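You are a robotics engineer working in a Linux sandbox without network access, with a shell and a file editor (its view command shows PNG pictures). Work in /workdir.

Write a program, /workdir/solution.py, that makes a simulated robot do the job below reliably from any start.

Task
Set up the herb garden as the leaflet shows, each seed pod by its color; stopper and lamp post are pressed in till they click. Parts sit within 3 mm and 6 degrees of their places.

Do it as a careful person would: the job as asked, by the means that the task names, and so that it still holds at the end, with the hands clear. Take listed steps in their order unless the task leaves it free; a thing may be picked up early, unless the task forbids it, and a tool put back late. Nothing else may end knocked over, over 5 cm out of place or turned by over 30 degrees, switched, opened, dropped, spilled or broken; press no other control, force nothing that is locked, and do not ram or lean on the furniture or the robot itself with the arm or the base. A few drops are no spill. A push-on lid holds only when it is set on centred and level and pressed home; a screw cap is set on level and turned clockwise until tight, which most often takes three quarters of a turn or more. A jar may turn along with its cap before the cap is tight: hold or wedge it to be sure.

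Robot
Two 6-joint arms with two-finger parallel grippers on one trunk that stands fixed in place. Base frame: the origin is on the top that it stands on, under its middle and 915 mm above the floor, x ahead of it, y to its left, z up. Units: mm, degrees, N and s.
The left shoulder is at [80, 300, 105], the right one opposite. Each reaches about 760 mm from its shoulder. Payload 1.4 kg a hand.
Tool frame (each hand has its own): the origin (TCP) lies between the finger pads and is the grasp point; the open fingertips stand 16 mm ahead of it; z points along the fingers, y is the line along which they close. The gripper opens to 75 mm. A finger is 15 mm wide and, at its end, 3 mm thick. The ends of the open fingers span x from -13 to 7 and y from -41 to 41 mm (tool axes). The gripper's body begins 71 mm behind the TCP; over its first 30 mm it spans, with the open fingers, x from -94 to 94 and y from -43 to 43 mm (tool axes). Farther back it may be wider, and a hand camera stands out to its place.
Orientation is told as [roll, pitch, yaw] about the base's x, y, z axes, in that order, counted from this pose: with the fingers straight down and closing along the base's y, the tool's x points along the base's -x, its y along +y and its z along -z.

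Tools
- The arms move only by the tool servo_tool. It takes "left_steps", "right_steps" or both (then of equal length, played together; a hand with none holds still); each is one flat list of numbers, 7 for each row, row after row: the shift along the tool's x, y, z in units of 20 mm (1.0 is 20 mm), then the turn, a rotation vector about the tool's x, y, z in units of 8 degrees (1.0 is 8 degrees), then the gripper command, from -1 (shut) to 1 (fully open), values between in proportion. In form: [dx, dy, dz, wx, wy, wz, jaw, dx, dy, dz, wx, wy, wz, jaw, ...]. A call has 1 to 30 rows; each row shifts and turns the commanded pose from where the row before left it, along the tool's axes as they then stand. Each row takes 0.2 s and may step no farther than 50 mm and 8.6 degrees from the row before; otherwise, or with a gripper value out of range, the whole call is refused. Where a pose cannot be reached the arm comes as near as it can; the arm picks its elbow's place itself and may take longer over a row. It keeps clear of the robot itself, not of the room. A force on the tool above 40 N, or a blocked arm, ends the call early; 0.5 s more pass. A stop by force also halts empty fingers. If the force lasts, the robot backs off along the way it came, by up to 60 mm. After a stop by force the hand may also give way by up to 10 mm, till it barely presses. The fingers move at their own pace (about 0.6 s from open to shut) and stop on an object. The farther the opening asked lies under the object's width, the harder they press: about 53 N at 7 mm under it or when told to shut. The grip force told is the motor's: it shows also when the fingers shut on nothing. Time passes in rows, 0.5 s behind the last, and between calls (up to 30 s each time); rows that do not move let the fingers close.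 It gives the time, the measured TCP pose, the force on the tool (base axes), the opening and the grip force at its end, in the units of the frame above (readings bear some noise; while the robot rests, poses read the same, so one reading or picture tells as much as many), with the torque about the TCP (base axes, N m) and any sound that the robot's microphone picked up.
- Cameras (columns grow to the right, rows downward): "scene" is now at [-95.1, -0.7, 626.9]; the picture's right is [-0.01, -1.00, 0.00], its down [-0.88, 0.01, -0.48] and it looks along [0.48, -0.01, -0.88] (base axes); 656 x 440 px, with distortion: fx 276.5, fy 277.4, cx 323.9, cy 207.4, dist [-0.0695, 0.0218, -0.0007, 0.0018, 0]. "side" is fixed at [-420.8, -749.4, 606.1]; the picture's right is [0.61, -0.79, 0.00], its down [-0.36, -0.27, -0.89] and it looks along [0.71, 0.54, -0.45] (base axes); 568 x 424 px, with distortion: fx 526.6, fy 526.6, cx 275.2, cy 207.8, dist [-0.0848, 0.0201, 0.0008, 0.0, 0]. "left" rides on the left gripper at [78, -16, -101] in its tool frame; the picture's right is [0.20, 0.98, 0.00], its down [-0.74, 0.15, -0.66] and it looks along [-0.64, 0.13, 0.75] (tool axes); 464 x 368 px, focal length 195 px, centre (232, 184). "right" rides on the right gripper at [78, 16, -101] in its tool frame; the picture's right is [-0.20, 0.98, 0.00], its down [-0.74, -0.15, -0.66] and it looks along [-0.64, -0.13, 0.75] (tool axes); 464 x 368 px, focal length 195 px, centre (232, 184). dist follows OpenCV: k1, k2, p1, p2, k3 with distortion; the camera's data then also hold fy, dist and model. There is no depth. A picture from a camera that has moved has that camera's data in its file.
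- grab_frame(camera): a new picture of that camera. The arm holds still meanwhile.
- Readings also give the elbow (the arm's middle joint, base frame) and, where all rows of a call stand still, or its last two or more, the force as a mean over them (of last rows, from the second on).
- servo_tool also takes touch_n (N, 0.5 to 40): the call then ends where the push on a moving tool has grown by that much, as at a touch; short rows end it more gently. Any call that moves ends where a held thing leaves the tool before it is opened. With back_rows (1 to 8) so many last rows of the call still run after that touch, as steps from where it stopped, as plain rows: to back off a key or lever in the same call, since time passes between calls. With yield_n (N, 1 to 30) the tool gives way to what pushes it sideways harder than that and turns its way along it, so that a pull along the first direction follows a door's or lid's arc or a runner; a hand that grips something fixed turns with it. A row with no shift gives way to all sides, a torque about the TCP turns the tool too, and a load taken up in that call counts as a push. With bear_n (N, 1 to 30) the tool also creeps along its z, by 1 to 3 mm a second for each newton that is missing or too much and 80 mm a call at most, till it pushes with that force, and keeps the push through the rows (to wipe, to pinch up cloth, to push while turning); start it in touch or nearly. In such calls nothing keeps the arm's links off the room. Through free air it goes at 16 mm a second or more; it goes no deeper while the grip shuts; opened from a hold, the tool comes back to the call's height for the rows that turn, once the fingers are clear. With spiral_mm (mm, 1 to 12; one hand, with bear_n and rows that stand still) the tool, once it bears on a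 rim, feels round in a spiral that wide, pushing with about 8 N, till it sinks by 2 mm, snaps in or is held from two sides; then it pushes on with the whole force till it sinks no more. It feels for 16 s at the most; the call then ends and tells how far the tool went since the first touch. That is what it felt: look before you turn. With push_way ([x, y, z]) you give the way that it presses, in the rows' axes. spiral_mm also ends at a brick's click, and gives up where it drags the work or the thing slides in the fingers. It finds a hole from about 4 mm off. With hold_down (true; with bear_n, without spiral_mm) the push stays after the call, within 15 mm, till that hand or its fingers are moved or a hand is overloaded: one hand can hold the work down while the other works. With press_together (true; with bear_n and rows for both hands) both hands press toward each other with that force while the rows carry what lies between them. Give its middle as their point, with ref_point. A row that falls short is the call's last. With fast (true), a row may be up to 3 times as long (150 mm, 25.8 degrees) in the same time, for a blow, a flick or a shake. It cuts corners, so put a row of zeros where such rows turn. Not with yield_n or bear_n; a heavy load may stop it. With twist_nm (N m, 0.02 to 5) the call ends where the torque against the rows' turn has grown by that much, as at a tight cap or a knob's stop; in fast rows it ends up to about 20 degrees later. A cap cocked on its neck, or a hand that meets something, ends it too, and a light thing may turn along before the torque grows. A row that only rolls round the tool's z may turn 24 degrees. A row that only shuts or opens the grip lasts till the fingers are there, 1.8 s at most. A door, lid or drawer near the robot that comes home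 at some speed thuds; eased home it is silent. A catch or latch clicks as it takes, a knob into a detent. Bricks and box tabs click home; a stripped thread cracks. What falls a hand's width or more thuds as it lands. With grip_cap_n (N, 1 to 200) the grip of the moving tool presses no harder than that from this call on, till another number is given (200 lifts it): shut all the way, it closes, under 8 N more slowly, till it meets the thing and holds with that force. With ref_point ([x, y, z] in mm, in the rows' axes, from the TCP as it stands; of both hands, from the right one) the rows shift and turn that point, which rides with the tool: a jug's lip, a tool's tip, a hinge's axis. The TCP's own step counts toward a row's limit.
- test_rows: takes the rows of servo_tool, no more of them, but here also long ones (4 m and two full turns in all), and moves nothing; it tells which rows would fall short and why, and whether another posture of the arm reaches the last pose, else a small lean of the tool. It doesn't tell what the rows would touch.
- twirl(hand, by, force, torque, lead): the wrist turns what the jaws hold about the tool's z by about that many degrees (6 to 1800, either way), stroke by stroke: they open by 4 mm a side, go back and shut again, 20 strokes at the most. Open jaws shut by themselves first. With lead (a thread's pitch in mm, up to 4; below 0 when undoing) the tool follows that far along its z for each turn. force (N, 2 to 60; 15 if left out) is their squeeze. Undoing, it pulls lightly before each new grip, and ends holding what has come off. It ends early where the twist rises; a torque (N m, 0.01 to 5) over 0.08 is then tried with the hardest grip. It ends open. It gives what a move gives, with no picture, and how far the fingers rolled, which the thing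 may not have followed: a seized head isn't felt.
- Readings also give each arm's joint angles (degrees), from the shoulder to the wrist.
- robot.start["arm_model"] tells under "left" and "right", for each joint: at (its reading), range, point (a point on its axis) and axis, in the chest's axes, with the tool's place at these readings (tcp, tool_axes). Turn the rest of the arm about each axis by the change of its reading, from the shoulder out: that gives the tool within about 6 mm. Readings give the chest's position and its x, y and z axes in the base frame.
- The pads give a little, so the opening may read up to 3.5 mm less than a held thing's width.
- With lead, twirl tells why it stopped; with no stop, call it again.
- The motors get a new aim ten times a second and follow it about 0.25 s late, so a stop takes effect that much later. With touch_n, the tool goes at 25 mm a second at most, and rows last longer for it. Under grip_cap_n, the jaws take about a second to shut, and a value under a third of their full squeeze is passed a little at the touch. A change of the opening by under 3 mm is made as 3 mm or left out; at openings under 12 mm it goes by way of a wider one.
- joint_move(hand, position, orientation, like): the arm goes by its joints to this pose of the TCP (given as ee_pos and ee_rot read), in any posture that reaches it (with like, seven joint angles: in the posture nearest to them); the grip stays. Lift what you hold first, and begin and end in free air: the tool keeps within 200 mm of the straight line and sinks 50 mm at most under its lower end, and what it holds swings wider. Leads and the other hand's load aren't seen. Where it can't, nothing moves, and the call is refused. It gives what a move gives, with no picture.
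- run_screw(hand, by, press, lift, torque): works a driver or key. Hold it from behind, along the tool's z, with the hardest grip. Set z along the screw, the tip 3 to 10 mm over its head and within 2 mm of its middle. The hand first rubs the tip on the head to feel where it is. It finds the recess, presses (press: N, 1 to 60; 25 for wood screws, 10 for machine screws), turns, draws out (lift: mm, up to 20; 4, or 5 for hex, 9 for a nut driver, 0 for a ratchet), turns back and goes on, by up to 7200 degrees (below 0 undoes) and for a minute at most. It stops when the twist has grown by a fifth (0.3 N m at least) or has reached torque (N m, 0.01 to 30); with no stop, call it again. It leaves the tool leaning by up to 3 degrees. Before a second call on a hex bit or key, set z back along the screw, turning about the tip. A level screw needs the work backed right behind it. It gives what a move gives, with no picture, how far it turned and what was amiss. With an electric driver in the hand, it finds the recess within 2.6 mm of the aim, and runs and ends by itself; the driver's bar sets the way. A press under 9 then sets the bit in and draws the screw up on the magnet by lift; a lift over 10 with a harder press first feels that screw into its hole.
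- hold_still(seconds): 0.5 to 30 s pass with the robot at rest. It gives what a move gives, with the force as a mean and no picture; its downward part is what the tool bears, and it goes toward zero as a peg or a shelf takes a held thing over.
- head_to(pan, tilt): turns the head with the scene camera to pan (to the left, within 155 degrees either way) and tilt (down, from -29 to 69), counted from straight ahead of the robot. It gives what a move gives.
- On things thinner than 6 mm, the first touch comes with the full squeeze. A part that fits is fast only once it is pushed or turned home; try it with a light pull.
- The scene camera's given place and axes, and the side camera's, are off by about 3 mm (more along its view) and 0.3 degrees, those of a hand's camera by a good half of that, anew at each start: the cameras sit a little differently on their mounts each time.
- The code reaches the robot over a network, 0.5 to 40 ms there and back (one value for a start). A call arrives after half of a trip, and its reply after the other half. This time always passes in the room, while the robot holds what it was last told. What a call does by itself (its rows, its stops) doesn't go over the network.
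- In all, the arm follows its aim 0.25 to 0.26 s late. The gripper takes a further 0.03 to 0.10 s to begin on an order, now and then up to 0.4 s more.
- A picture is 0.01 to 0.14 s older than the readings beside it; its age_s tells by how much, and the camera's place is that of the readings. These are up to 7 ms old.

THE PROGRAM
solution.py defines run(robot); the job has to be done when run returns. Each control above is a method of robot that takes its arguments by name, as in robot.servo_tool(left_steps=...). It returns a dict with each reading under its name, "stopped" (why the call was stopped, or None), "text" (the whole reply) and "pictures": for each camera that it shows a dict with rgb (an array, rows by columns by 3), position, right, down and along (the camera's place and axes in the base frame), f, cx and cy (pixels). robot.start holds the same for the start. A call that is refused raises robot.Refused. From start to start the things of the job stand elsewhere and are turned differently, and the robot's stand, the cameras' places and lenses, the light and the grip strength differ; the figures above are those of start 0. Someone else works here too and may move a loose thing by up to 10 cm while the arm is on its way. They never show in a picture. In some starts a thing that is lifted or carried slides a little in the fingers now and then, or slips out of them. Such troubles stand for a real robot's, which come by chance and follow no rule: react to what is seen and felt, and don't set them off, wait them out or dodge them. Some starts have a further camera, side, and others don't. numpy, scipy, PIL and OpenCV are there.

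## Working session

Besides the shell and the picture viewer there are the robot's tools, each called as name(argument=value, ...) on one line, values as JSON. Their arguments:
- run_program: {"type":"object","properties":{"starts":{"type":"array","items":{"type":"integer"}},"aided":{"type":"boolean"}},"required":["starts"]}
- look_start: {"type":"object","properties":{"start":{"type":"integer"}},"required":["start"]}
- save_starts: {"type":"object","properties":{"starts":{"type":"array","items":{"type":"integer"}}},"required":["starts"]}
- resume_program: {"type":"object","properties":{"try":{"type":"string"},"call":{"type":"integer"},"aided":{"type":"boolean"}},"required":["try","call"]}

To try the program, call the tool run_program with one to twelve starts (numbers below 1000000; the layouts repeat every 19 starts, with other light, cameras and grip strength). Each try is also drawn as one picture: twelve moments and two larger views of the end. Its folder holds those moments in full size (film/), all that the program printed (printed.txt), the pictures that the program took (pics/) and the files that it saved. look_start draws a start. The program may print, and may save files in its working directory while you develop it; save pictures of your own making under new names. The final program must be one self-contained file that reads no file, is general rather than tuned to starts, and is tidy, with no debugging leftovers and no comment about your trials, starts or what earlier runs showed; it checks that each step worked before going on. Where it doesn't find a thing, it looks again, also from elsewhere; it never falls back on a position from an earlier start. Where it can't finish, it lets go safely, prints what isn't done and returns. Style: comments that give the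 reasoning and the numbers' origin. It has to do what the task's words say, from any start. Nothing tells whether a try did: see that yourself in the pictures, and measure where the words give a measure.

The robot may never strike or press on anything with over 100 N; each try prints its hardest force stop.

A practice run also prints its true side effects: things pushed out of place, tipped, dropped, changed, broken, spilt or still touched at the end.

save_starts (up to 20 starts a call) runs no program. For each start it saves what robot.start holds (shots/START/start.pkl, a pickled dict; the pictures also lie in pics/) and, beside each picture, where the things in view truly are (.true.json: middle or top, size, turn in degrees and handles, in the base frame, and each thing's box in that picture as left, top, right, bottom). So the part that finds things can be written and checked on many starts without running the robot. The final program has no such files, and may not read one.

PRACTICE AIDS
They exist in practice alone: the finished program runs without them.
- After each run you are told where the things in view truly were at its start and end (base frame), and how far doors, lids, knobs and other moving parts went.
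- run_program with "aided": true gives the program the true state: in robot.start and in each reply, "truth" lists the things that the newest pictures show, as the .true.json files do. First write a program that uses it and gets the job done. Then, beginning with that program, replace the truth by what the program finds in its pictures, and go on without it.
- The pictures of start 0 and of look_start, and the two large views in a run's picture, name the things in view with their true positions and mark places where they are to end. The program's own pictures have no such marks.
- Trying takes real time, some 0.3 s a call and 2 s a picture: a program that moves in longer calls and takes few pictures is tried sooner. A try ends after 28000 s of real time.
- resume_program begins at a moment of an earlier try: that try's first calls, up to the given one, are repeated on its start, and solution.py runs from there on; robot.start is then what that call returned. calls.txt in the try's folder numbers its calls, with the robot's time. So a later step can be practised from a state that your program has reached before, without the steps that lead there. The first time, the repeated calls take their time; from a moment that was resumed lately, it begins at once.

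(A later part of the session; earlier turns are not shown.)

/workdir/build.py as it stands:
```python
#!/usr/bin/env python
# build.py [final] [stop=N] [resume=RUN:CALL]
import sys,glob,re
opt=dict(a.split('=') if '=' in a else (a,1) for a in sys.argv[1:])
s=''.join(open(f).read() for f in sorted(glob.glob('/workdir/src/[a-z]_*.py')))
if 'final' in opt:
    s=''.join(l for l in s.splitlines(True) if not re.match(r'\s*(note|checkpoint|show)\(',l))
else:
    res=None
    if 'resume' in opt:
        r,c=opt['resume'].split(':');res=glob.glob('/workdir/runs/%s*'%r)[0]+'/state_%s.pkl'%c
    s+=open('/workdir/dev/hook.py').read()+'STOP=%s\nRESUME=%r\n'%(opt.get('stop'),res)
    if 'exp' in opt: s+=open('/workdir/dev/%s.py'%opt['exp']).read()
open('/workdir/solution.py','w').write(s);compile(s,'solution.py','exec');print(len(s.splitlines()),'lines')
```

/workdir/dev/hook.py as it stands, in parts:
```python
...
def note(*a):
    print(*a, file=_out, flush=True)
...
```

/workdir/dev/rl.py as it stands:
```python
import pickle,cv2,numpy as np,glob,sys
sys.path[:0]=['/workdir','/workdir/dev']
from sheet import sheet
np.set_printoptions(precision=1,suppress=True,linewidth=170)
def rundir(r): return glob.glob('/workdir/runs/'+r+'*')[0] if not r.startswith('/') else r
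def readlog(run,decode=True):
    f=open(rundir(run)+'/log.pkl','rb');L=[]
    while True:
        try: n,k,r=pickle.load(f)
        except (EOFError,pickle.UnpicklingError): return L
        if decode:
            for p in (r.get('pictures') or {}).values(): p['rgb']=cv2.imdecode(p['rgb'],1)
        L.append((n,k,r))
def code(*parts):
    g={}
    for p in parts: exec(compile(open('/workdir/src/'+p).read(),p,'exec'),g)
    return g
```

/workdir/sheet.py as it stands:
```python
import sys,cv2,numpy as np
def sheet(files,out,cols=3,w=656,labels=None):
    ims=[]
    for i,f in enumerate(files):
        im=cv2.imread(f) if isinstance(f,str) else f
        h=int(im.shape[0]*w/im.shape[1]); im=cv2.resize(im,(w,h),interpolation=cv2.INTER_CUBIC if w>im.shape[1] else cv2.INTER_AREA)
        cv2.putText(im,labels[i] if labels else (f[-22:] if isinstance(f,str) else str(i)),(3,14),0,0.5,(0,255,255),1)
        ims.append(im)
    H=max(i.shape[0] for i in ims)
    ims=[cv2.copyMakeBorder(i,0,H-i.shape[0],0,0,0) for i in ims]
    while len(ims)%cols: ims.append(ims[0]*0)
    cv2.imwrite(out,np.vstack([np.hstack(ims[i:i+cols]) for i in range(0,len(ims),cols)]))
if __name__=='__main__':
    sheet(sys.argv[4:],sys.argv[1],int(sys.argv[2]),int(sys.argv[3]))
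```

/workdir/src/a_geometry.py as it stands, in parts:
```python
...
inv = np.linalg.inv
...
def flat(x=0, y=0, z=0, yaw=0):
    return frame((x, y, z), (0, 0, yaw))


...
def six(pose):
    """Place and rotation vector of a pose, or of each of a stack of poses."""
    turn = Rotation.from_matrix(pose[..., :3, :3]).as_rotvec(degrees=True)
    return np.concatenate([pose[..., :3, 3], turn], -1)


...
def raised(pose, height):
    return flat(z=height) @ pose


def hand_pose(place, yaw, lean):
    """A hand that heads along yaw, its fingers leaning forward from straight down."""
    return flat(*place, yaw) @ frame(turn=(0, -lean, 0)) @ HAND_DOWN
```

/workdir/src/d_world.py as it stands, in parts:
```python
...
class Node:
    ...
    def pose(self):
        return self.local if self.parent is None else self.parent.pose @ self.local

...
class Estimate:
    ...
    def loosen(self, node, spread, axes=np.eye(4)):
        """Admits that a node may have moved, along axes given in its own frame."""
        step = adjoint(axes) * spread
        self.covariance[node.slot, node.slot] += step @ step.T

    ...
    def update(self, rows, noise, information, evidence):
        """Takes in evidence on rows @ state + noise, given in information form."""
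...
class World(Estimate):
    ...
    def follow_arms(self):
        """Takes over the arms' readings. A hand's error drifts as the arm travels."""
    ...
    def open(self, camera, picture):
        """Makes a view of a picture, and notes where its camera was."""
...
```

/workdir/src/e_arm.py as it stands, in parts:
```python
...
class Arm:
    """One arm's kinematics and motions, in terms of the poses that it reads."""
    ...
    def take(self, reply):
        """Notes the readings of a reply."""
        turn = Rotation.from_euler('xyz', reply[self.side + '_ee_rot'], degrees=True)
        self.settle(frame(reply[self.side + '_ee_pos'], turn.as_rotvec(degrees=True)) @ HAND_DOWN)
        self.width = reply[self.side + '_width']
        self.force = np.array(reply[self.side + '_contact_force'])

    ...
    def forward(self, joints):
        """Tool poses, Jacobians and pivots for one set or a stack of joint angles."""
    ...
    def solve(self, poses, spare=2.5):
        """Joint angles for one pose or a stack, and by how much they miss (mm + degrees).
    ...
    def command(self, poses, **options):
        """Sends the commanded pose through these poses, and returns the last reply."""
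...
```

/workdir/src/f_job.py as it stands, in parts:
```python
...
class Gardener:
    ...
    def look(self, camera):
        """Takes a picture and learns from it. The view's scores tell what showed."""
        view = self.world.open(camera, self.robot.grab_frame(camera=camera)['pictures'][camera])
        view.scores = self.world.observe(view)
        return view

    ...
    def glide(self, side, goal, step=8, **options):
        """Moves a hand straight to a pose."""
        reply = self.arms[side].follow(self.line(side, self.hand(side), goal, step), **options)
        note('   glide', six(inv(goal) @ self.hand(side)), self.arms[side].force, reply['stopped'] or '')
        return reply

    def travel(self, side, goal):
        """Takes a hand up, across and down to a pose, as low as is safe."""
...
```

```bash
cd /workdir && grep -v look runs/011_start0/out.txt | cut -c1-250
```

```text
   travel left [317.02  59.86 110.34] room 18 at 110 [-0.93  0.29 -0.43  0.08  0.14  0.08] 
fast
[ 0.44  1.04  0.52 -0.37  0.85  0.44] tcp [-0.54 -0.14 -8.41] 
[ 0.36  0.99  0.18 -0.42  0.75  0.62] tcp [ 0.85 -1.29 -6.32] 
[ 0.33  0.86  0.39 -0.72  0.78  0.53] tcp [ 1.31 -1.21 -6.43] 
[ 0.33  0.66  0.87 -0.48  1.06  0.44] tcp [-0.42  1.54 -7.8 ] 
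[ 0.09  0.76  0.07 -0.1   0.72  0.2 ] tcp [ 1.29  0.8  -4.69] 
[ 0.11  0.98  0.64 -0.75  0.79  0.22] tcp [ 1.63  0.55 -8.35] 
[ 0.23  0.89  0.78 -0.92  0.72  0.39] tcp [ 1.04 -0.33 -8.46] 
[ 0.33  0.93  0.68 -0.94  0.9   0.46] tcp [ 1.34 -0.73 -8.15] 
mean [ 0.28  0.89  0.52 -0.59  0.82  0.41] sd [0.12 0.12 0.27 0.27 0.11 0.13]
ease
[ 0.35  0.77  1.02 -0.91  0.79  0.55] tcp [-0.2   0.05 -9.01] [-0.98  0.17 -0.03]
[ 0.17  0.84  0.75 -0.5   0.84  0.42] tcp [ 0.29  1.37 -8.25] [-0.95  0.03 -0.05]
[ 0.27  0.85  0.8  -0.77  0.84  0.41] tcp [ 0.55  0.28 -8.45] [-1.06  0.31 -0.03]
[ 0.4   0.42  1.16 -1.    0.81  0.67] tcp [-0.55 -0.06 -7.61] [-0.82  0.22 -0.07]
[ 0.31  1.1   0.29 -0.32  0.8   0.64] tcp [ 0.51 -0.37 -7.57] 
[ 0.45  1.16  0.33 -0.39  0.85  0.55] tcp [ 0.16 -0.91 -8.08] 
[ 0.19  0.93  0.58 -0.56  0.7   0.36] tcp [ 0.63  0.39 -7.95] 
[ 0.15  0.77  0.2  -0.44  0.71  0.37] tcp [ 1.6  -0.19 -5.18] 
mean [ 0.28  0.86  0.64 -0.61  0.79  0.5 ] sd [0.1  0.21 0.33 0.23 0.05 0.11]
dither
[-0.08 -0.25 -0.24 -0.21  0.04  0.03] tcp [ 1.78 -0.93  2.78] [ 0.21 -1.02  0.29]
[-0.19  0.29 -0.6   0.43 -0.02 -0.17] tcp [1.36 0.33 1.02] [ 0.15 -1.34 -0.09]
[-0.   -0.25 -0.09 -0.17  0.11  0.05] tcp [ 1.02 -0.56  1.97] [ 0.31 -1.76  0.08]
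[ 0.   -0.35 -0.2  -0.11  0.15 -0.06] tcp [ 1.23 -0.59  3.12] [-0.06 -1.27  0.24]
[ 0.28 -0.07 -0.71  0.53  0.16  0.29] tcp [-0.24 -1.74  3.69] 
[-0.05 -0.01 -0.52  0.11  0.03 -0.16] tcp [ 1.61 -0.88  2.58] 
[-0.23  0.37 -0.95  0.31  0.06 -0.22] tcp [ 3.21 -0.74  2.38] 
[-0.15  0.01 -0.4  -0.05  0.13 -0.03] tcp [ 2.28 -0.4   1.91] 
mean [-0.05 -0.03 -0.46  0.1   0.08 -0.03] sd [0.15 0.24 0.27 0.27 0.06 0.15]
dither2
[-0.19  0.03 -0.16  0.13 -0.07 -0.09] tcp [0.79 0.65 0.57] 
[-0.23 -0.14 -0.47 -0.   -0.09 -0.13] tcp [ 2.26 -0.49  3.15] 
[-0.3   0.09 -0.59  0.17  0.01 -0.14] tcp [2.62 0.18 2.31] 
[-0.05 -0.17 -0.26  0.23  0.12  0.04] tcp [0.58 0.31 2.19] 
[-0.24 -0.38 -0.25  0.07 -0.06 -0.23] tcp [1.45 0.58 3.38] 
[-0.23 -0.22 -0.95  0.26 -0.12 -0.35] tcp [ 3.01 -1.1   5.8 ] 
[-0.22 -0.17 -1.12  0.62 -0.1  -0.05] tcp [ 2.43 -0.84  6.13] 
[-0.24 -0.23 -0.46  0.18 -0.09 -0.24] tcp [1.7  0.21 3.51] 
mean [-0.21 -0.15 -0.53  0.21 -0.05 -0.15] sd [0.07 0.14 0.32 0.17 0.07 0.12]
   travel left [200. 200.  30.] room 18 at 109 [ 3.35  0.64  0.79 -0.29  0.82  0.34] 
   glide [ 0.64 -0.25 -0.24  0.08  0.    0.06] [ 0.6 -1.5  5.6] 
cmd [201.6  200.98  11.24] pos [198.8 198.   18.3] lead [-0.55  0.83  1.31 -2.27  0.68 -0.73] F [-2.2 -1.9  8.5] M [0.09, 0.09, 0.06] tau [-0.43  1.12  2.02  0.02  0.42 -0.12]
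cmd [201.6  200.98   8.24] pos [198.9 198.   18. ] lead [-0.5   1.14  1.81 -3.02  0.77 -0.39] F [-4.3 -0.9 13.7] M [0.1, 0.11, 0.1] tau [-0.46  1.69  2.69 -0.37  0.47 -0.12]
cmd [201.6  200.98   5.24] pos [198.9 198.   17.9] lead [-0.49  1.5   2.34 -3.88  0.8  -0.28] F [-5.1 -0.3 16.2] M [0.16, 0.09, 0.09] tau [-0.47  1.96  3.03 -0.55  0.41 -0.07]
cmd [201.6  200.98   2.24] pos [198.6 198.1  16.8] lead [-0.54  1.52  2.83 -4.68  0.78 -0.29] F [-3.5 -0.1 18.9] M [0.1, 0.08, 0.08] tau [-0.29  2.51  4.15 -0.15  0.26 -0.07]
cmd [201.6  200.98  -0.76] pos [198.2 198.3  16. ] lead [-0.57  1.96  3.16 -5.45  0.77 -0.32] F [-4.4  2.  22.8] M [0.12, 0.08, 0.12] tau [-0.05  2.9   4.54 -0.52  0.03 -0.02]
cmd [201.6  200.98  -3.76] pos [198.  198.1  15.9] lead [-0.66  2.54  3.57 -6.31  0.77 -0.38] F [-5.6  2.1 26.9] M [0.14, 0.13, 0.1] tau [-0.18  3.38  5.3  -0.66  0.14  0.01]
cmd [198.22 203.52  -4.33] pos [197.9 198.2  15.9] lead [-0.58  2.66  3.5  -5.29  0.87 -0.28] F [-5.3  1.1 26.7] M [0.12, 0.18, 0.05] tau [-0.34  3.39  5.5  -0.49  0.31  0.  ]
      text: left hand out of reach, approached as far as the arm can: row 1 (row 1: the arm would meet the robot's body; short by 4.0 mm and 1.0 degrees)
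cmd [197.9 198.2  15.9] pos [197.9 198.2  15.9] lead [-0. -0.  0. -0. -0. -0.] F [-3.9  1.8 27.3] M [0.09, 0.13, 0.07] tau [-0.08  3.6   5.94 -0.24  0.06  0.  ]
cmd [204.59 193.06  17.24] pos [198.1 198.1  15.9] lead [-0.05  0.02 -0.02 -1.93 -0.08 -0.03] F [-6.1  3.4 28. ] M [0.11, 0.14, 0.13] tau [-0.02  3.45  5.25 -0.89  0.04  0.02]
cmd [207.93 190.49  18.02] pos [198.2 198.1  15.8] lead [-0.03  0.15 -0.13 -2.82 -0.08 -0.08] F [-7.5  3.4 30.6] M [0.14, 0.12, 0.11] tau [-0.19  3.75  5.62 -1.05  0.14  0.05]
cmd [211.25 187.94  18.87] pos [198.3 197.9  15.8] lead [-0.05  0.1  -0.1  -3.78 -0.06 -0.01] F [-9.3  4.4 32.2] M [0.21, 0.19, 0.14] tau [-0.2   3.72  5.3  -1.59  0.17  0.08]
cmd [204.59 193.06  17.24] pos [198.2 198.4  15.9] lead [ 0.08  0.24 -0.15 -1.83  0.01  0.22] F [-8.4  0.7 28.1] M [0.21, 0.06, 0.15] tau [-0.61  3.45  5.24 -0.91  0.5  -0.08]
cmd [207.24 196.58  17.37] pos [198.4 198.5  15.8] lead [-0.    0.21 -0.17 -1.79  1.34  0.15] F [-8.1  3.1 28.1] M [0.06, 0.14, 0.07] tau [-0.32  3.37  4.87 -1.17  0.32  0.05]
cmd [209.86 200.11  17.62] pos [198.5 198.5  15.9] lead [ 0.03  0.21 -0.14 -1.78  2.88  0.28] F [-7.5  2.6 28.6] M [0.0, 0.16, 0.02] tau [-0.38  3.54  5.29 -0.95  0.4   0.05]
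cmd [204.59 193.06  17.24] pos [198.3 198.4  15.8] lead [ 0.12  0.22 -0.17 -1.75  0.07  0.45] F [-8.8  0.9 28.4] M [0.21, 0.15, 0.15] tau [-0.62  3.39  5.11 -1.07  0.57 -0.08]
cmd [203.46 191.55  17.24] pos [198.2 198.2  15.9] lead [ 0.71  0.13 -0.09 -1.81  0.16  0.53] F [-8.   2.4 28.8] M [0.19, 0.12, 0.15] tau [-0.33  3.46  5.16 -1.1   0.29 -0.02]
cmd [204.59 193.06  17.24] pos [198.3 198.4  15.8] lead [ 0.19  0.13 -0.12 -1.79  0.15  0.5 ] F [-9.   2.5 28.4] M [0.16, 0.05, 0.13] tau [-0.44  3.4   4.84 -1.25  0.36 -0.  ]
cmd [205.2  192.59  18.64] pos [198.2 198.2  15.9] lead [ 0.13 -0.2  -0.19 -1.73  0.19  0.57] F [-7.1  3.2 27.4] M [0.1, 0.11, 0.03] tau [-0.25  3.33  4.93 -1.01  0.19  0.1 ]
cmd [207.4  190.9   21.13] pos [198.2 198.1  16.1] lead [ 0.09 -0.21 -0.64 -1.8   0.15  0.44] F [-5.3  3.9 25.3] M [0.1, 0.14, 0.03] tau [ 0.03  3.08  4.66 -0.87 -0.06  0.13]
```

```bash
cd /workdir && cat > dev/k2.py <<'E'
from rl import *
g=code('a_geometry.py','b_shapes.py','e_arm.py');globals().update(g)
np.set_printoptions(precision=2,suppress=True,linewidth=200)
L0=readlog('010',False);L=readlog('011',False)
class R: start=L0[0][2]
arm=Arm(R,'left');rng=np.random.default_rng(1)
c=0
for i,(n,k,r) in enumerate(L):
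    if n=='servo_tool' and 2<=i and c<32:
        arm.take(r);d=rng.normal(size=6)*.3;c+=1
        t=np.array(r['left_joint angles'])[arm.JOINTS]
        print(i,len(k['left_steps'])//7,'q-d',arm.joints-d,'told-mine',t-arm.joints,'d',d,r['t'])
print(L[2][2]['text']);print({k:v for k,v in L[2][2].items() if k.startswith('left')})
E
cd dev && python k2.py
```

```text
2 6 q-d [ 43.68   9.7   94.78  59.6  101.37  44.36] told-mine [-0.09 -0.05  0.02 -0.01 -0.04 -0.09] d [ 0.1   0.25  0.1  -0.39  0.27  0.13] 101.7
3 6 q-d [ 43.77   9.75  95.13  59.65 101.47  44.17] told-mine [-0.01 -0.03  0.06 -0.03 -0.08 -0.04] d [-0.16  0.17  0.11  0.09  0.01  0.16] 103.4
4 6 q-d [ 43.8    9.89  94.92  59.94 101.43  44.27] told-mine [ 0.02 -0.04  0.03 -0.02 -0.05 -0.08] d [-0.22 -0.05 -0.14  0.18  0.01 -0.09] 105.2
5 6 q-d [ 43.79  10.08  94.44  59.7  101.16  44.36] told-mine [ 0.04 -0.01  0.06 -0.12  0.05 -0.06] d [-0.23 -0.08  0.   -0.08  0.39  0.3 ] 106.9
6 6 q-d [ 44.04   9.98  95.24  59.33 101.5   44.6 ] told-mine [-0.03 -0.01  0.01  0.    0.03  0.04] d [-0.81 -0.57 -0.05 -0.13  0.06  0.07] 108.7
7 6 q-d [ 44.02   9.76  94.67  59.98 101.43  44.58] told-mine [ 0.05 -0.03  0.04  0.01 -0.02  0.03] d [ 0.64 -0.33 -0.11  0.61  0.19  0.2 ] 110.4
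8 6 q-d [ 43.89   9.85  94.53  60.15 101.49  44.41] told-mine [-0.04 -0.06  0.02 -0.08 -0.03 -0.1 ] d [-0.15 -0.49  0.05  0.03 -0.37 -0.2 ] 112.1
9 6 q-d [ 43.8    9.82  94.63  60.16 101.31  44.33] told-mine [ 0.02 -0.03  0.1  -0.09 -0.02  0.02] d [-0.02 -0.28 -0.03  0.03  0.01 -0.15] 113.8
10 9 q-d [ 43.78   9.97  94.28  60.14 101.43  44.25] told-mine [-0.06  0.06 -0.08  0.01  0.05 -0.  ] d [ 0.18  0.27  0.1  -0.25  0.22 -0.15] 116.2
12 9 q-d [ 43.95   9.9   94.56  59.72 101.38  44.38] told-mine [-0.02 -0.08  0.16 -0.12 -0.01 -0.08] d [ 0.26 -0.32  0.27 -0.01 -0.37 -0.09] 118.9
14 9 q-d [ 43.86   9.9   94.51  60.   101.38  44.39] told-mine [-0.08  0.02 -0.01 -0.06 -0.04 -0.05] d [ 0.02  0.08 -0.29 -0.33  0.06 -0.14] 121.6
16 9 q-d [ 43.73  10.32  94.15  60.22 101.41  44.13] told-mine [-0.   -0.05  0.05  0.   -0.07 -0.04] d [ 0.07  0.23 -0.49  0.08  0.37 -0.09] 124.3
18 9 q-d [ 43.81   9.64  95.02  59.55 101.42  44.16] told-mine [ 0.03 -0.07  0.21 -0.12 -0.01 -0.01] d [-0.24  0.23  0.08  0.27 -0.1  -0.44] 127.0
19 9 q-d [ 43.68   9.58  94.98  59.62 101.37  44.25] told-mine [-0.05  0.05  0.09 -0.08  0.02 -0.09] d [-0.03 -0.13  0.23  0.06 -0.49 -0.36] 129.3
20 9 q-d [ 43.94   9.81  94.72  59.78 101.52  44.44] told-mine [-0.01  0.08  0.07 -0.08 -0.05 -0.08] d [ 0.27  0.2  -0.19 -0.    0.13  0.14] 131.7
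21 9 q-d [ 43.98   9.97  95.11  59.66 101.51  44.43] told-mine [ 0.06  0.05  0.02  0.02 -0.03 -0.05] d [ 0.26  0.08 -0.03 -0.08  0.32 -0.68] 134.0
22 18 q-d [ 44.2   11.    95.55  59.43 102.17  44.77] told-mine [-0.06 -0.01 -0.02 -0.03 -0.08 -0.03] d [-0.04  0.01 -0.43  0.1  -0.2   0.26] 138.1
24 18 q-d [ 44.32  10.45  95.91  58.79 102.24  44.97] told-mine [ 0.02 -0.05  0.03 -0.1   0.02 -0.01] d [-0.04  0.2   0.37  0.11 -0.26 -0.45] 142.7
26 18 q-d [ 44.13  10.99  95.4   59.4  102.11  44.75] told-mine [ 0.04  0.04  0.01 -0.04  0.05  0.1 ] d [ 0.53 -0.03 -0.21  0.04 -0.06  0.26] 147.2
28 18 q-d [ 44.12  11.1   95.51  59.33 102.07  44.85] told-mine [-0.03 -0.1   0.1  -0.07  0.04  0.05] d [ 0.01  0.   -0.21  0.14 -0.31  0.2 ] 151.7
30 18 q-d [ 43.85  10.82  96.02  58.7  102.05  44.51] told-mine [-0.   -0.06  0.02  0.02  0.08 -0.01] d [ 0.46 -0.46 -0.74  0.19  0.76 -0.3 ] 156.2
31 18 q-d [ 44.18  10.75  95.83  59.12 102.19  44.96] told-mine [-0.   -0.03  0.02  0.04  0.01 -0.02] d [-0.38  0.18 -0.25 -0.15 -0.1   0.16] 160.3
32 18 q-d [ 44.36  10.37  96.26  58.92 102.16  45.02] told-mine [-0.03  0.05 -0.01  0.04  0.04 -0.03] d [-0.12  0.08 -0.05 -0.25 -0.1  -0.29] 164.5
33 18 q-d [ 44.28  10.73  95.7   59.27 102.09  44.83] told-mine [ 0.02  0.01  0.02 -0.01  0.03 -0.01] d [ 0.   -0.34 -0.33  0.44 -0.02 -0.02] 168.6
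34 16 q-d [ 44.32  10.72  95.47  59.09 102.29  44.89] told-mine [ 0.03  0.01 -0.   -0.02  0.03 -0.04] d [ 0.15 -0.13 -0.07  0.13  0.08 -0.35] 172.3
35 16 q-d [ 44.36  10.89  95.77  59.23 102.31  44.93] told-mine [-0.01  0.09 -0.06  0.04  0.01 -0.01] d [ 0.25 -0.18 -0.32 -0.27 -0.12  0.49] 176.1
36 16 q-d [ 44.42  10.65  95.9   59.05 102.21  44.94] told-mine [-0.07 -0.    0.04 -0.05 -0.08 -0.07] d [-0.35  0.05 -0.64 -0.    0.27 -0.07] 179.8
37 16 q-d [ 44.17  10.92  95.57  59.   102.1   44.76] told-mine [0.01 0.01 0.02 0.01 0.01 0.08] d [-0.19  0.07  0.21  0.2   0.59  0.06] 183.6
38 16 q-d [ 44.37  11.12  95.56  59.16 102.28  45.03] told-mine [0.01 0.01 0.07 0.01 0.03 0.02] d [-0.18 -0.04 -0.02  0.03 -0.01  0.05] 187.3
39 16 q-d [ 44.36  10.96  96.26  58.97 102.33  45.15] told-mine [ 0.04 -0.01  0.01 -0.01  0.07  0.05] d [-0.5   0.25 -0.17 -0.35  0.19  0.4 ] 191.0
40 16 q-d [ 44.35  10.91  96.43  58.61 102.31  44.85] told-mine [ 0.    0.04 -0.05  0.03  0.02 -0.  ] d [ 0.15  0.05 -0.28  0.86  0.26 -0.34] 194.8
41 16 q-d [ 44.36  10.98  95.77  59.04 102.31  45.04] told-mine [ 0.07 -0.    0.    0.01  0.03 -0.  ] d [-0.23  0.03 -0.47  0.05 -0.14  0.37] 198.5
t: 101.7
left_ee_pos: [318.2, 57.2, 117.9]
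left_ee_rot: [-3.3, -19.4, 2.9]
left_contact_force: [0.3, 1.2, 2.2]
left_mean force: [0.49, 0.96, 2.41]
left_moment: [-0.01, 0.11, -0.04]
left_width: 0.0
left_grasp_force: 40.8
left_joint angles: [43.7, 9.9, 0.0, 94.9, 59.2, 101.6, 44.4]
left_elbow: [107.1, 255.0, 365.2]
right_ee_pos: [-52.1, -717.6, 303.2]
right_ee_rot: [0.9, -40.8, -105.8]
right_contact_force: [1.1, 0.7, -0.7]
right_mean force: [0.24, 0.92, -1.38]
right_moment: [-0.02, 0.03, 0.0]
right_width: 74.9
right_grasp_force: 0.1
right_joint angles: [-105.3, 21.3, 0.0, 42.2, 75.7, 89.5, 0.4]
right_elbow: [28.9, -411.8, 351.1]
left joints allow a turn about the tool's z of: [170.0, -70.0]
chest position: [0.0, 0.1, 104.9]
chest axes: [[1.0, 0.0, 0.0], [0.0, 1.0, 0.0], [0.0, 0.0, 1.0]]
head pan, tilt: [0.1, 55.1]
{'left_ee_pos': [318.2, 57.2, 117.9], 'left_ee_rot': [-3.3, -19.4, 2.9], 'left_contact_force': [0.3, 1.2, 2.2], 'left_mean force': [0.49, 0.96, 2.41], 'left_moment': [-0.01, 0.11, -0.04], 'left_width': 0.0, 'left_grasp_force': 40.8, 'left_joint angles': [43.7, 9.9, 0.0, 94.9, 59.2, 101.6, 44.4], 'left_elbow': [107.1, 255.0, 365.2], "left joints allow a turn about the tool's z of": [170.0, -70.0]}
```

```bash
cd /workdir && cat > dev/k3.py <<'E'
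from rl import *
g=code('a_geometry.py','b_shapes.py','e_arm.py');globals().update(g)
np.set_printoptions(precision=2,suppress=True,linewidth=200)
L0=readlog('010',False);L=readlog('011',False)
class R: start=L0[0][2]
arm=Arm(R,'left')
leads=[np.array(l[1:].split(']')[0].split(),float) for l in open(rundir('011')+'/out.txt') if l.startswith('[')]
c=0;K=np.radians([80,80,80,10,10,10]);A=[]
for i,(n,k,r) in enumerate(L):
    if n=='servo_tool' and 2<=i and c<32:
        arm.take(r);lead=leads[c];c+=1
        J=arm.forward(arm.joints)[1].copy();J[:3]*=180/np.pi/1000
        W=-np.linalg.solve(J.T,K*lead)
        A.append(np.r_[W[:3],r.get('left_mean force',arm.force),W[3:],r['left_moment']]);print(A[-1])
E
cd dev && python k3.py
```

```text
[-0.11  3.12  3.18  0.49  0.96  2.41 -0.61  0.09 -0.16 -0.01  0.11 -0.04]
[-1.58  4.3   1.39  0.38  0.2   2.39 -0.92 -0.33 -0.22 -0.01  0.1  -0.06]
[-0.3   2.67  2.69  0.29  1.1   1.93 -0.49  0.08 -0.15  0.01  0.11 -0.06]
[ 2.53 -0.28  5.12  0.28  0.53  1.91  0.2   0.87 -0.08  0.01  0.09 -0.06]
[-2.14  3.    0.51  1.31 -0.11  2.06 -0.74 -0.46 -0.14  0.01  0.1  -0.08]
[-0.39  1.24  4.07  0.74  0.31  2.17 -0.18  0.17 -0.06  0.03  0.07 -0.08]
[ 0.93  0.64  4.95  0.71 -0.11  2.56  0.04  0.5  -0.07  0.    0.09 -0.05]
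[ 0.68  1.58  4.42  0.44  0.3   2.32 -0.19  0.42 -0.11  0.04  0.1  -0.08]
[ 2.86 -0.59  6.24  0.92  0.65  2.38  0.37  0.99 -0.05  0.03  0.04 -0.1 ]
[ 0.84  0.47  4.49  0.26  0.61  2.33  0.01  0.43 -0.09 -0.02  0.08 -0.1 ]
[ 1.32  0.51  4.96  0.53  0.66  2.25  0.06  0.59 -0.08  0.    0.1  -0.07]
[ 4.99 -2.45  7.07  1.17  0.2   2.17  0.85  1.55 -0.02  0.04  0.07 -0.03]
[-1.65  4.09  1.91  0.99  0.59  2.45 -0.89 -0.34 -0.22  0.03  0.1  -0.05]
[-1.32  4.54  2.16  0.89  0.81  2.06 -0.96 -0.26 -0.21  0.02  0.08 -0.09]
[-0.18  1.59  3.61  0.79  0.24  2.25 -0.26  0.15 -0.1  -0.03  0.11 -0.05]
[-1.33  2.64  1.48  0.26  0.76  1.74 -0.58 -0.21 -0.14  0.01  0.09 -0.08]
[-0.34 -0.1  -1.18  0.2  -0.8   0.4   0.01 -0.07 -0.    0.02 -0.01  0.03]
[-4.26  3.38 -3.32 -0.2  -0.9   0.4  -0.94 -1.16 -0.09  0.02  0.02 -0.01]
[ 0.55 -0.56 -0.41  0.8  -1.1   0.2   0.13  0.16  0.01  0.04  0.01  0.03]
[ 0.41 -0.45 -1.06  1.2  -2.6   0.3   0.08  0.11  0.02 -0.01  0.02  0.05]
[-1.87  4.1  -4.16  0.8  -1.1   1.7  -1.04 -0.73 -0.21  0.04  0.03  0.01]
[-2.44  2.21 -2.8   2.   -2.2   1.6  -0.6  -0.68 -0.05  0.03  0.03  0.03]
[-6.18  5.17 -5.07 -0.6   0.9  -0.5  -1.41 -1.65 -0.14 -0.01  0.02 -0.02]
[-2.19  1.46 -2.09  0.8  -1.3   0.3  -0.42 -0.55 -0.05  0.03  0.02 -0.02]
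[-1.38  0.3  -0.93  0.   -0.4  -0.2  -0.13 -0.35 -0.    0.01 -0.01  0.01]
[-2.23  0.94 -2.51  1.5  -1.8   0.6  -0.31 -0.58 -0.01  0.01  0.02 -0.02]
[-3.8   2.21 -3.22  1.8  -2.3   1.   -0.66 -0.99 -0.07  0.03  0.05 -0.04]
[-0.63  0.48 -1.56 -0.9   0.5   0.   -0.18 -0.21 -0.04  0.04  0.    0.03]
[-0.47 -1.08 -1.45 -0.2  -0.5  -0.5   0.17 -0.1   0.06  0.    0.03  0.  ]
[-4.14  2.84 -5.14 -2.4   1.7  -3.   -0.83 -1.15 -0.06 -0.02 -0.05  0.02]
[-4.87  4.07 -6.27 -0.8   1.4  -1.6  -1.14 -1.42 -0.17 -0.02  0.03 -0.01]
[-1.94  0.5  -2.6   2.6  -2.1   0.6  -0.23 -0.52  0.01  0.03  0.02  0.01]
```

```bash
cd /workdir && cat > dev/x2.py <<'E'

def work(g):
    np.set_printoptions(precision=2, suppress=True, linewidth=170)
    side='left';arm=g.arms[side];w=g.world;rng=np.random.default_rng(1)
    arm.jaw=-1
    goal=hand_pose((200,200,30),0,20)
    g.travel(side,goal)
    g.glide(side,raised(goal,-12),2)
    for i in range(2): arm.command([raised(arm.aim,-3)]*2)
    home=arm.aim
    def rep(tag,poses):
        r=arm.command(poses+[poses[-1]]*6)
        note(tag,'off',(arm.aim-home)[:3,3],'pos',arm.pose[:3,3],'F',np.array(r['left_mean force']))
    for i in range(4): rep('still',[home])
    for d in (.2,1,3,8):
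        for i in range(5): rep('x %.1f and back'%d,[flat(d)@home,home])
    for i in range(5): rep('roll',[home@flat(yaw=3),home])
    for i in range(6): rep('one way',[flat(0,0,.2*(i+1))@home])
    for i in range(6): rep('slow 3',[flat(.5*k)@home for k in (1,2,3,4,5,6,5,4,3,2,1,0)])
    arm.command([raised(arm.aim,40)]*2)
Gardener.work=work
E
python build.py resume=010:61 exp=x2
```

```text
1354 lines
```

resume_program(try="010_start0", call=61, aided=true)

```text
start 0: the program ran to its end; ended at 205 s after 46 calls; force stops 0; side effects: none; picture: runs/012_start0/film.png
truly, at the start (base frame, mm): herb garden tank middle [320.0, 60.0, 38.0], turned -88.0 degrees; water pump middle [352.0, 261.0, 32.0], turned -96.0 degrees; pod deck middle [248.0, 371.0, 21.0], turned -96.0 degrees; basil seed pod middle [262.0, -426.0, 33.0], turned -87.0 degrees; clear dome middle [319.0, -303.0, 23.0], turned -87.0 degrees; chili seed pod middle [268.0, -546.0, 33.0], turned -87.0 degrees; clear dome middle [322.0, -363.0, 23.0], turned -87.0 degrees; dill seed pod middle [256.0, -307.0, 33.0], turned -87.0 degrees; clear dome middle [325.0, -423.0, 23.0], turned -87.0 degrees; thyme seed pod middle [259.0, -366.0, 33.0], turned -87.0 degrees; clear dome middle [328.0, -483.0, 23.0], turned -87.0 degrees; mint seed pod middle [265.0, -486.0, 33.0], turned -87.0 degrees; clear dome middle [331.0, -543.0, 23.0], turned -87.0 degrees; orange dipstick middle [366.0, 400.0, 42.0], turned -96.0 degrees; grow lamp hood middle [432.0, -418.0, 26.0], turned -87.0 degrees; teal filler stopper middle [359.0, 335.0, 21.0], turned -96.0 degrees
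truly, at the end (base frame, mm): herb garden tank middle [320.0, 60.0, 38.0], turned -88.0 degrees; water pump middle [337.0, 60.0, 31.0], turned -89.0 degrees; pod deck middle [248.0, 371.0, 21.0], turned -96.0 degrees; basil seed pod middle [262.0, -426.0, 33.0], turned -87.0 degrees; clear dome middle [319.0, -303.0, 23.0], turned -87.0 degrees; chili seed pod middle [268.0, -546.0, 33.0], turned -87.0 degrees; clear dome middle [322.0, -363.0, 23.0], turned -87.0 degrees; dill seed pod middle [256.0, -307.0, 33.0], turned -87.0 degrees; clear dome middle [325.0, -423.0, 23.0], turned -87.0 degrees; thyme seed pod middle [259.0, -366.0, 33.0], turned -87.0 degrees; clear dome middle [328.0, -483.0, 23.0], turned -87.0 degrees; mint seed pod middle [265.0, -486.0, 33.0], turned -87.0 degrees; clear dome middle [331.0, -543.0, 23.0], turned -87.0 degrees; orange dipstick middle [366.0, 400.0, 42.0], turned -96.0 degrees; grow lamp hood middle [432.0, -418.0, 26.0], turned -87.0 degrees; teal filler stopper middle [359.0, 335.0, 21.0], turned -96.0 degrees
calls 46 real 93 cpu 0
```

```bash
cd /workdir && cut -c1-200 runs/012_start0/out.txt
```

```text
   travel left [200. 200.  30.] room 18 at 120 [ 3.98  1.08  0.58 -0.37  0.84  0.14] 
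   glide [-1.5  -1.55  0.78 -0.01 -0.08 -0.14] [-1.  -1.6  3.6] 
still off [0. 0. 0.] pos [201.1 195.7  18.1] F [-0.96 -0.63 10.89]
still off [0. 0. 0.] pos [201.1 195.7  18. ] F [-1.07 -0.4  11.01]
still off [0. 0. 0.] pos [201.  195.7  18. ] F [-1.14 -0.5  10.94]
still off [0. 0. 0.] pos [201.  195.7  18. ] F [-1.23 -0.56 11.05]
x 0.2 and back off [0. 0. 0.] pos [201.2 196.   18. ] F [-2.78 -1.79 11.46]
x 0.2 and back off [0. 0. 0.] pos [201.2 196.   18. ] F [-2.93 -2.04 12.47]
x 0.2 and back off [0. 0. 0.] pos [201.2 196.   18. ] F [-2.07 -1.98 12.03]
x 0.2 and back off [0. 0. 0.] pos [201.  195.8  18. ] F [-1.9  -0.01 12.73]
x 0.2 and back off [0. 0. 0.] pos [201.2 196.   18. ] F [-2.99 -1.45 11.54]
x 1.0 and back off [0. 0. 0.] pos [201.2 196.   18. ] F [-2.41 -1.36 12.07]
x 1.0 and back off [0. 0. 0.] pos [201.2 196.   18. ] F [-2.   -1.54 12.23]
x 1.0 and back off [0. 0. 0.] pos [201.2 196.   18. ] F [-1.9  -1.54 11.07]
x 1.0 and back off [0. 0. 0.] pos [201.  195.8  18. ] F [-2.09  0.35 11.52]
x 1.0 and back off [0. 0. 0.] pos [201.  195.8  18. ] F [-2.02  0.21 11.41]
x 3.0 and back off [0. 0. 0.] pos [201.2 196.   18. ] F [-2.14 -1.14 11.27]
x 3.0 and back off [0. 0. 0.] pos [201.2 196.   18. ] F [-2.1  -0.87 11.3 ]
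x 3.0 and back off [0. 0. 0.] pos [201.3 196.1  18. ] F [-3.26 -0.62 11.51]
x 3.0 and back off [0. 0. 0.] pos [201.3 196.1  18. ] F [-3.74 -0.17 12.81]
x 3.0 and back off [0. 0. 0.] pos [201.1 195.8  18. ] F [-2.82  1.15 12.63]
x 8.0 and back off [0. 0. 0.] pos [200.9 195.4  18. ] F [-1.87  1.08 13.35]
x 8.0 and back off [0. 0. 0.] pos [200.9 195.4  18.1] F [-0.95  0.39 12.19]
x 8.0 and back off [0. 0. 0.] pos [201.3 196.   18.1] F [-1.29 -0.38 12.21]
x 8.0 and back off [0. 0. 0.] pos [200.9 195.4  18.1] F [-1.09  1.24 12.5 ]
x 8.0 and back off [0. 0. 0.] pos [200.8 195.4  18.1] F [-0.59  0.99 11.28]
roll off [0. 0. 0.] pos [201.  195.   18.2] F [-1.7  1.8 11.7]
roll off [0. 0. 0.] pos [201.3 195.4  18.2] F [-0.99  0.69 11.28]
roll off [0. 0. 0.] pos [200.9 194.8  18.1] F [-0.89  1.43 12.36]
roll off [0. 0. 0.] pos [201.3 195.5  18.1] F [-2.37  0.85 12.03]
roll off [0. 0. 0.] pos [201.3 195.5  17.9] F [-3.57  1.86 12.17]
one way off [ 0.  -0.   0.2] pos [201.  195.1  18.1] F [-3.05  2.4  11.33]
one way off [-0.   0.   0.4] pos [201.1 195.3  18.1] F [-2.49  1.6  11.28]
one way off [-0.  -0.   0.6] pos [201.3 195.7  18.2] F [-3.44  1.33 10.99]
one way off [-0.  -0.   0.8] pos [201.3 195.7  18.2] F [-3.64  1.49 11.05]
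one way off [0. 0. 1.] pos [201.3 195.7  18.2] F [-3.71  1.28 11.02]
one way off [ 0.  -0.   1.2] pos [201.3 195.7  18.3] F [-3.98  0.56 10.06]
slow 3 off [ 0. -0.  0.] pos [201.4 195.7  18.3] F [-2.57 -0.42 11.72]
slow 3 off [ 0. -0.  0.] pos [201.3 195.6  18.3] F [-1.08 -0.16 12.26]
slow 3 off [0. 0. 0.] pos [201.1 195.4  18.4] F [-0.65  0.31 11.08]
slow 3 off [0. 0. 0.] pos [201.2 195.5  18.3] F [-1.87  0.68 13.04]
slow 3 off [0. 0. 0.] pos [201.3 195.6  18.4] F [-1.84  0.79 11.86]
slow 3 off [0. 0. 0.] pos [201.2 195.5  18.4] F [-1.9   0.8  11.72]
```

```bash
cd /workdir && cat > dev/x3.py <<'E'

def work(g):
    np.set_printoptions(precision=2, suppress=True, linewidth=170)
    side='left';arm=g.arms[side];w=g.world
    arm.jaw=.3
    goal=hand_pose(w['tank'].place+(0,30,130),-20,15)
    g.travel(side,goal)
    F=lambda q:arm.forward(np.array(q))[0]
    mid=np.array([0,0,-.2,0,0,0]);half=np.array([.3,.9,.8,.7,.8,.45])
    q0=arm.joints.copy()
    arm.command([F(q0+mid)]*3)
    for i in range(2): g.look(side)
    def see(tag):
        w.follow_arms();w.loosen(w.told[side],np.ones(6)*.4)
        g.look(side)
        e=six(inv(arm.pose)@w.hands[side].pose)
        note(tag,'q',arm.joints-q0,'e',e-E0)
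        return e
    E0=0;E0=see('ref')
    for j in (0,3,4,2,1,5):
        for way in (1,-1):
            e=np.eye(6)[j]*way
            arm.command([F(q0+mid-e*(half+1.5))]*3+[F(q0+mid+e*half)]*4);see('j%d %+d edge'%(j+1,way))
            if j in (0,3,4): arm.command([F(q0+mid)]*3);see('j%d %+d mid '%(j+1,way))
Gardener.work=work
E
python build.py resume=010:61 exp=x3
```

```text
1358 lines
```

resume_program(try="010_start0", call=61, aided=true)

```text
start 0: the program ran to its end; ended at 141 s after 41 calls; force stops 0; side effects: none; picture: runs/013_start0/film.png
truly, at the start (base frame, mm): herb garden tank middle [320.0, 60.0, 38.0], turned -88.0 degrees; water pump middle [352.0, 261.0, 32.0], turned -96.0 degrees; pod deck middle [248.0, 371.0, 21.0], turned -96.0 degrees; basil seed pod middle [262.0, -426.0, 33.0], turned -87.0 degrees; clear dome middle [319.0, -303.0, 23.0], turned -87.0 degrees; chili seed pod middle [268.0, -546.0, 33.0], turned -87.0 degrees; clear dome middle [322.0, -363.0, 23.0], turned -87.0 degrees; dill seed pod middle [256.0, -307.0, 33.0], turned -87.0 degrees; clear dome middle [325.0, -423.0, 23.0], turned -87.0 degrees; thyme seed pod middle [259.0, -366.0, 33.0], turned -87.0 degrees; clear dome middle [328.0, -483.0, 23.0], turned -87.0 degrees; mint seed pod middle [265.0, -486.0, 33.0], turned -87.0 degrees; clear dome middle [331.0, -543.0, 23.0], turned -87.0 degrees; orange dipstick middle [366.0, 400.0, 42.0], turned -96.0 degrees; grow lamp hood middle [432.0, -418.0, 26.0], turned -87.0 degrees; teal filler stopper middle [359.0, 335.0, 21.0], turned -96.0 degrees
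truly, at the end (base frame, mm): herb garden tank middle [320.0, 60.0, 38.0], turned -88.0 degrees; water pump middle [337.0, 60.0, 31.0], turned -89.0 degrees; pod deck middle [248.0, 371.0, 21.0], turned -96.0 degrees; basil seed pod middle [262.0, -426.0, 33.0], turned -87.0 degrees; clear dome middle [319.0, -303.0, 23.0], turned -87.0 degrees; chili seed pod middle [268.0, -546.0, 33.0], turned -87.0 degrees; clear dome middle [322.0, -363.0, 23.0], turned -87.0 degrees; dill seed pod middle [256.0, -307.0, 33.0], turned -87.0 degrees; clear dome middle [325.0, -423.0, 23.0], turned -87.0 degrees; thyme seed pod middle [259.0, -366.0, 33.0], turned -87.0 degrees; clear dome middle [328.0, -483.0, 23.0], turned -87.0 degrees; mint seed pod middle [265.0, -486.0, 33.0], turned -87.0 degrees; clear dome middle [331.0, -543.0, 23.0], turned -87.0 degrees; orange dipstick middle [366.0, 400.0, 42.0], turned -96.0 degrees; grow lamp hood middle [432.0, -418.0, 26.0], turned -87.0 degrees; teal filler stopper middle [359.0, 335.0, 21.0], turned -96.0 degrees
calls 41 real 49 cpu 9
```

```bash
cd /workdir && grep -v look runs/013_start0/out.txt | cut -c1-200 
```

```text
   travel left [307.02  89.86 130.34] room 18 at 130 [-0.31  0.48  0.21  0.26  0.24 -0.25] 
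ref q [ 0.    0.09 -0.12  0.1  -0.01 -0.13] e [-1.19  0.71  2.36 -1.43 -0.49  2.38]
j1 +1 edge q [-0.03  0.08 -0.12  0.09  0.03 -0.07] e [-0.65  1.65  0.07 -0.06 -0.02 -0.24]
j1 +1 mid  q [-0.07  0.15 -0.2   0.1   0.03 -0.08] e [-0.32  1.4  -0.17 -0.04  0.01 -0.2 ]
j1 -1 edge q [ 0.16  0.13 -0.15  0.07  0.01 -0.05] e [ 0.05  0.01 -0.24  0.03  0.02  0.11]
j1 -1 mid  q [ 0.19  0.12 -0.14  0.07  0.02 -0.03] e [-0.01  0.17 -0.25  0.02  0.02  0.07]
j4 +1 edge q [ 0.37  0.09 -0.11  0.24  0.05  0.01] e [-0.5   0.95 -0.31 -0.01  0.03 -0.11]
j4 +1 mid  q [ 0.24  0.17 -0.22  0.29  0.04  0.01] e [ 0.13  0.44 -0.5   0.    0.06 -0.02]
j4 -1 edge q [ 0.33  0.12 -0.2  -0.05  0.06  0.04] e [-0.09  0.96 -0.15 -0.02  0.02 -0.03]
j4 -1 mid  q [ 0.19  0.14 -0.21 -0.03  0.06  0.02] e [ 0.18  0.22 -0.26  0.02  0.03  0.06]
j5 +1 edge q [ 0.17  0.14 -0.21 -0.04  0.05 -0.01] e [ 0.4  -0.15 -0.29  0.1   0.04  0.07]
j5 +1 mid  q [ 0.24  0.18 -0.26 -0.02 -0.04  0.02] e [ 0.2   0.61 -0.39  0.02  0.02  0.02]
j5 -1 edge q [ 0.14  0.18 -0.28 -0.01 -0.18 -0.01] e [ 0.16  0.45 -0.38 -0.11 -0.04  0.04]
j5 -1 mid  q [ 0.12  0.18 -0.28 -0.03 -0.1  -0.02] e [ 0.34  0.18 -0.39 -0.04  0.01  0.03]
j3 +1 edge q [ 0.14  0.1   0.2   0.01 -0.04 -0.03] e [-0.07  0.02 -0.22 -0.02  0.07  0.  ]
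j3 -1 edge q [ 0.06  0.11  0.28  0.01 -0.05 -0.02] e [ 0.29  0.3  -0.18 -0.05  0.07  0.01]
j2 +1 edge q [ 0.15  0.14  0.27  0.01 -0.02 -0.01] e [-0.05  0.62 -0.47 -0.02  0.04 -0.1 ]
j2 -1 edge q [ 0.2   0.33  0.35 -0.04 -0.04 -0.  ] e [-0.37  0.88 -0.09 -0.06  0.15 -0.14]
j6 +1 edge q [ 0.03  0.36  0.28 -0.02 -0.07 -0.3 ] e [-0.05  0.15 -0.21 -0.04  0.1   0.07]
j6 -1 edge q [ 0.16  0.36  0.27 -0.03 -0.01  0.11] e [-0.43  0.65 -0.13 -0.01  0.04 -0.14]
```

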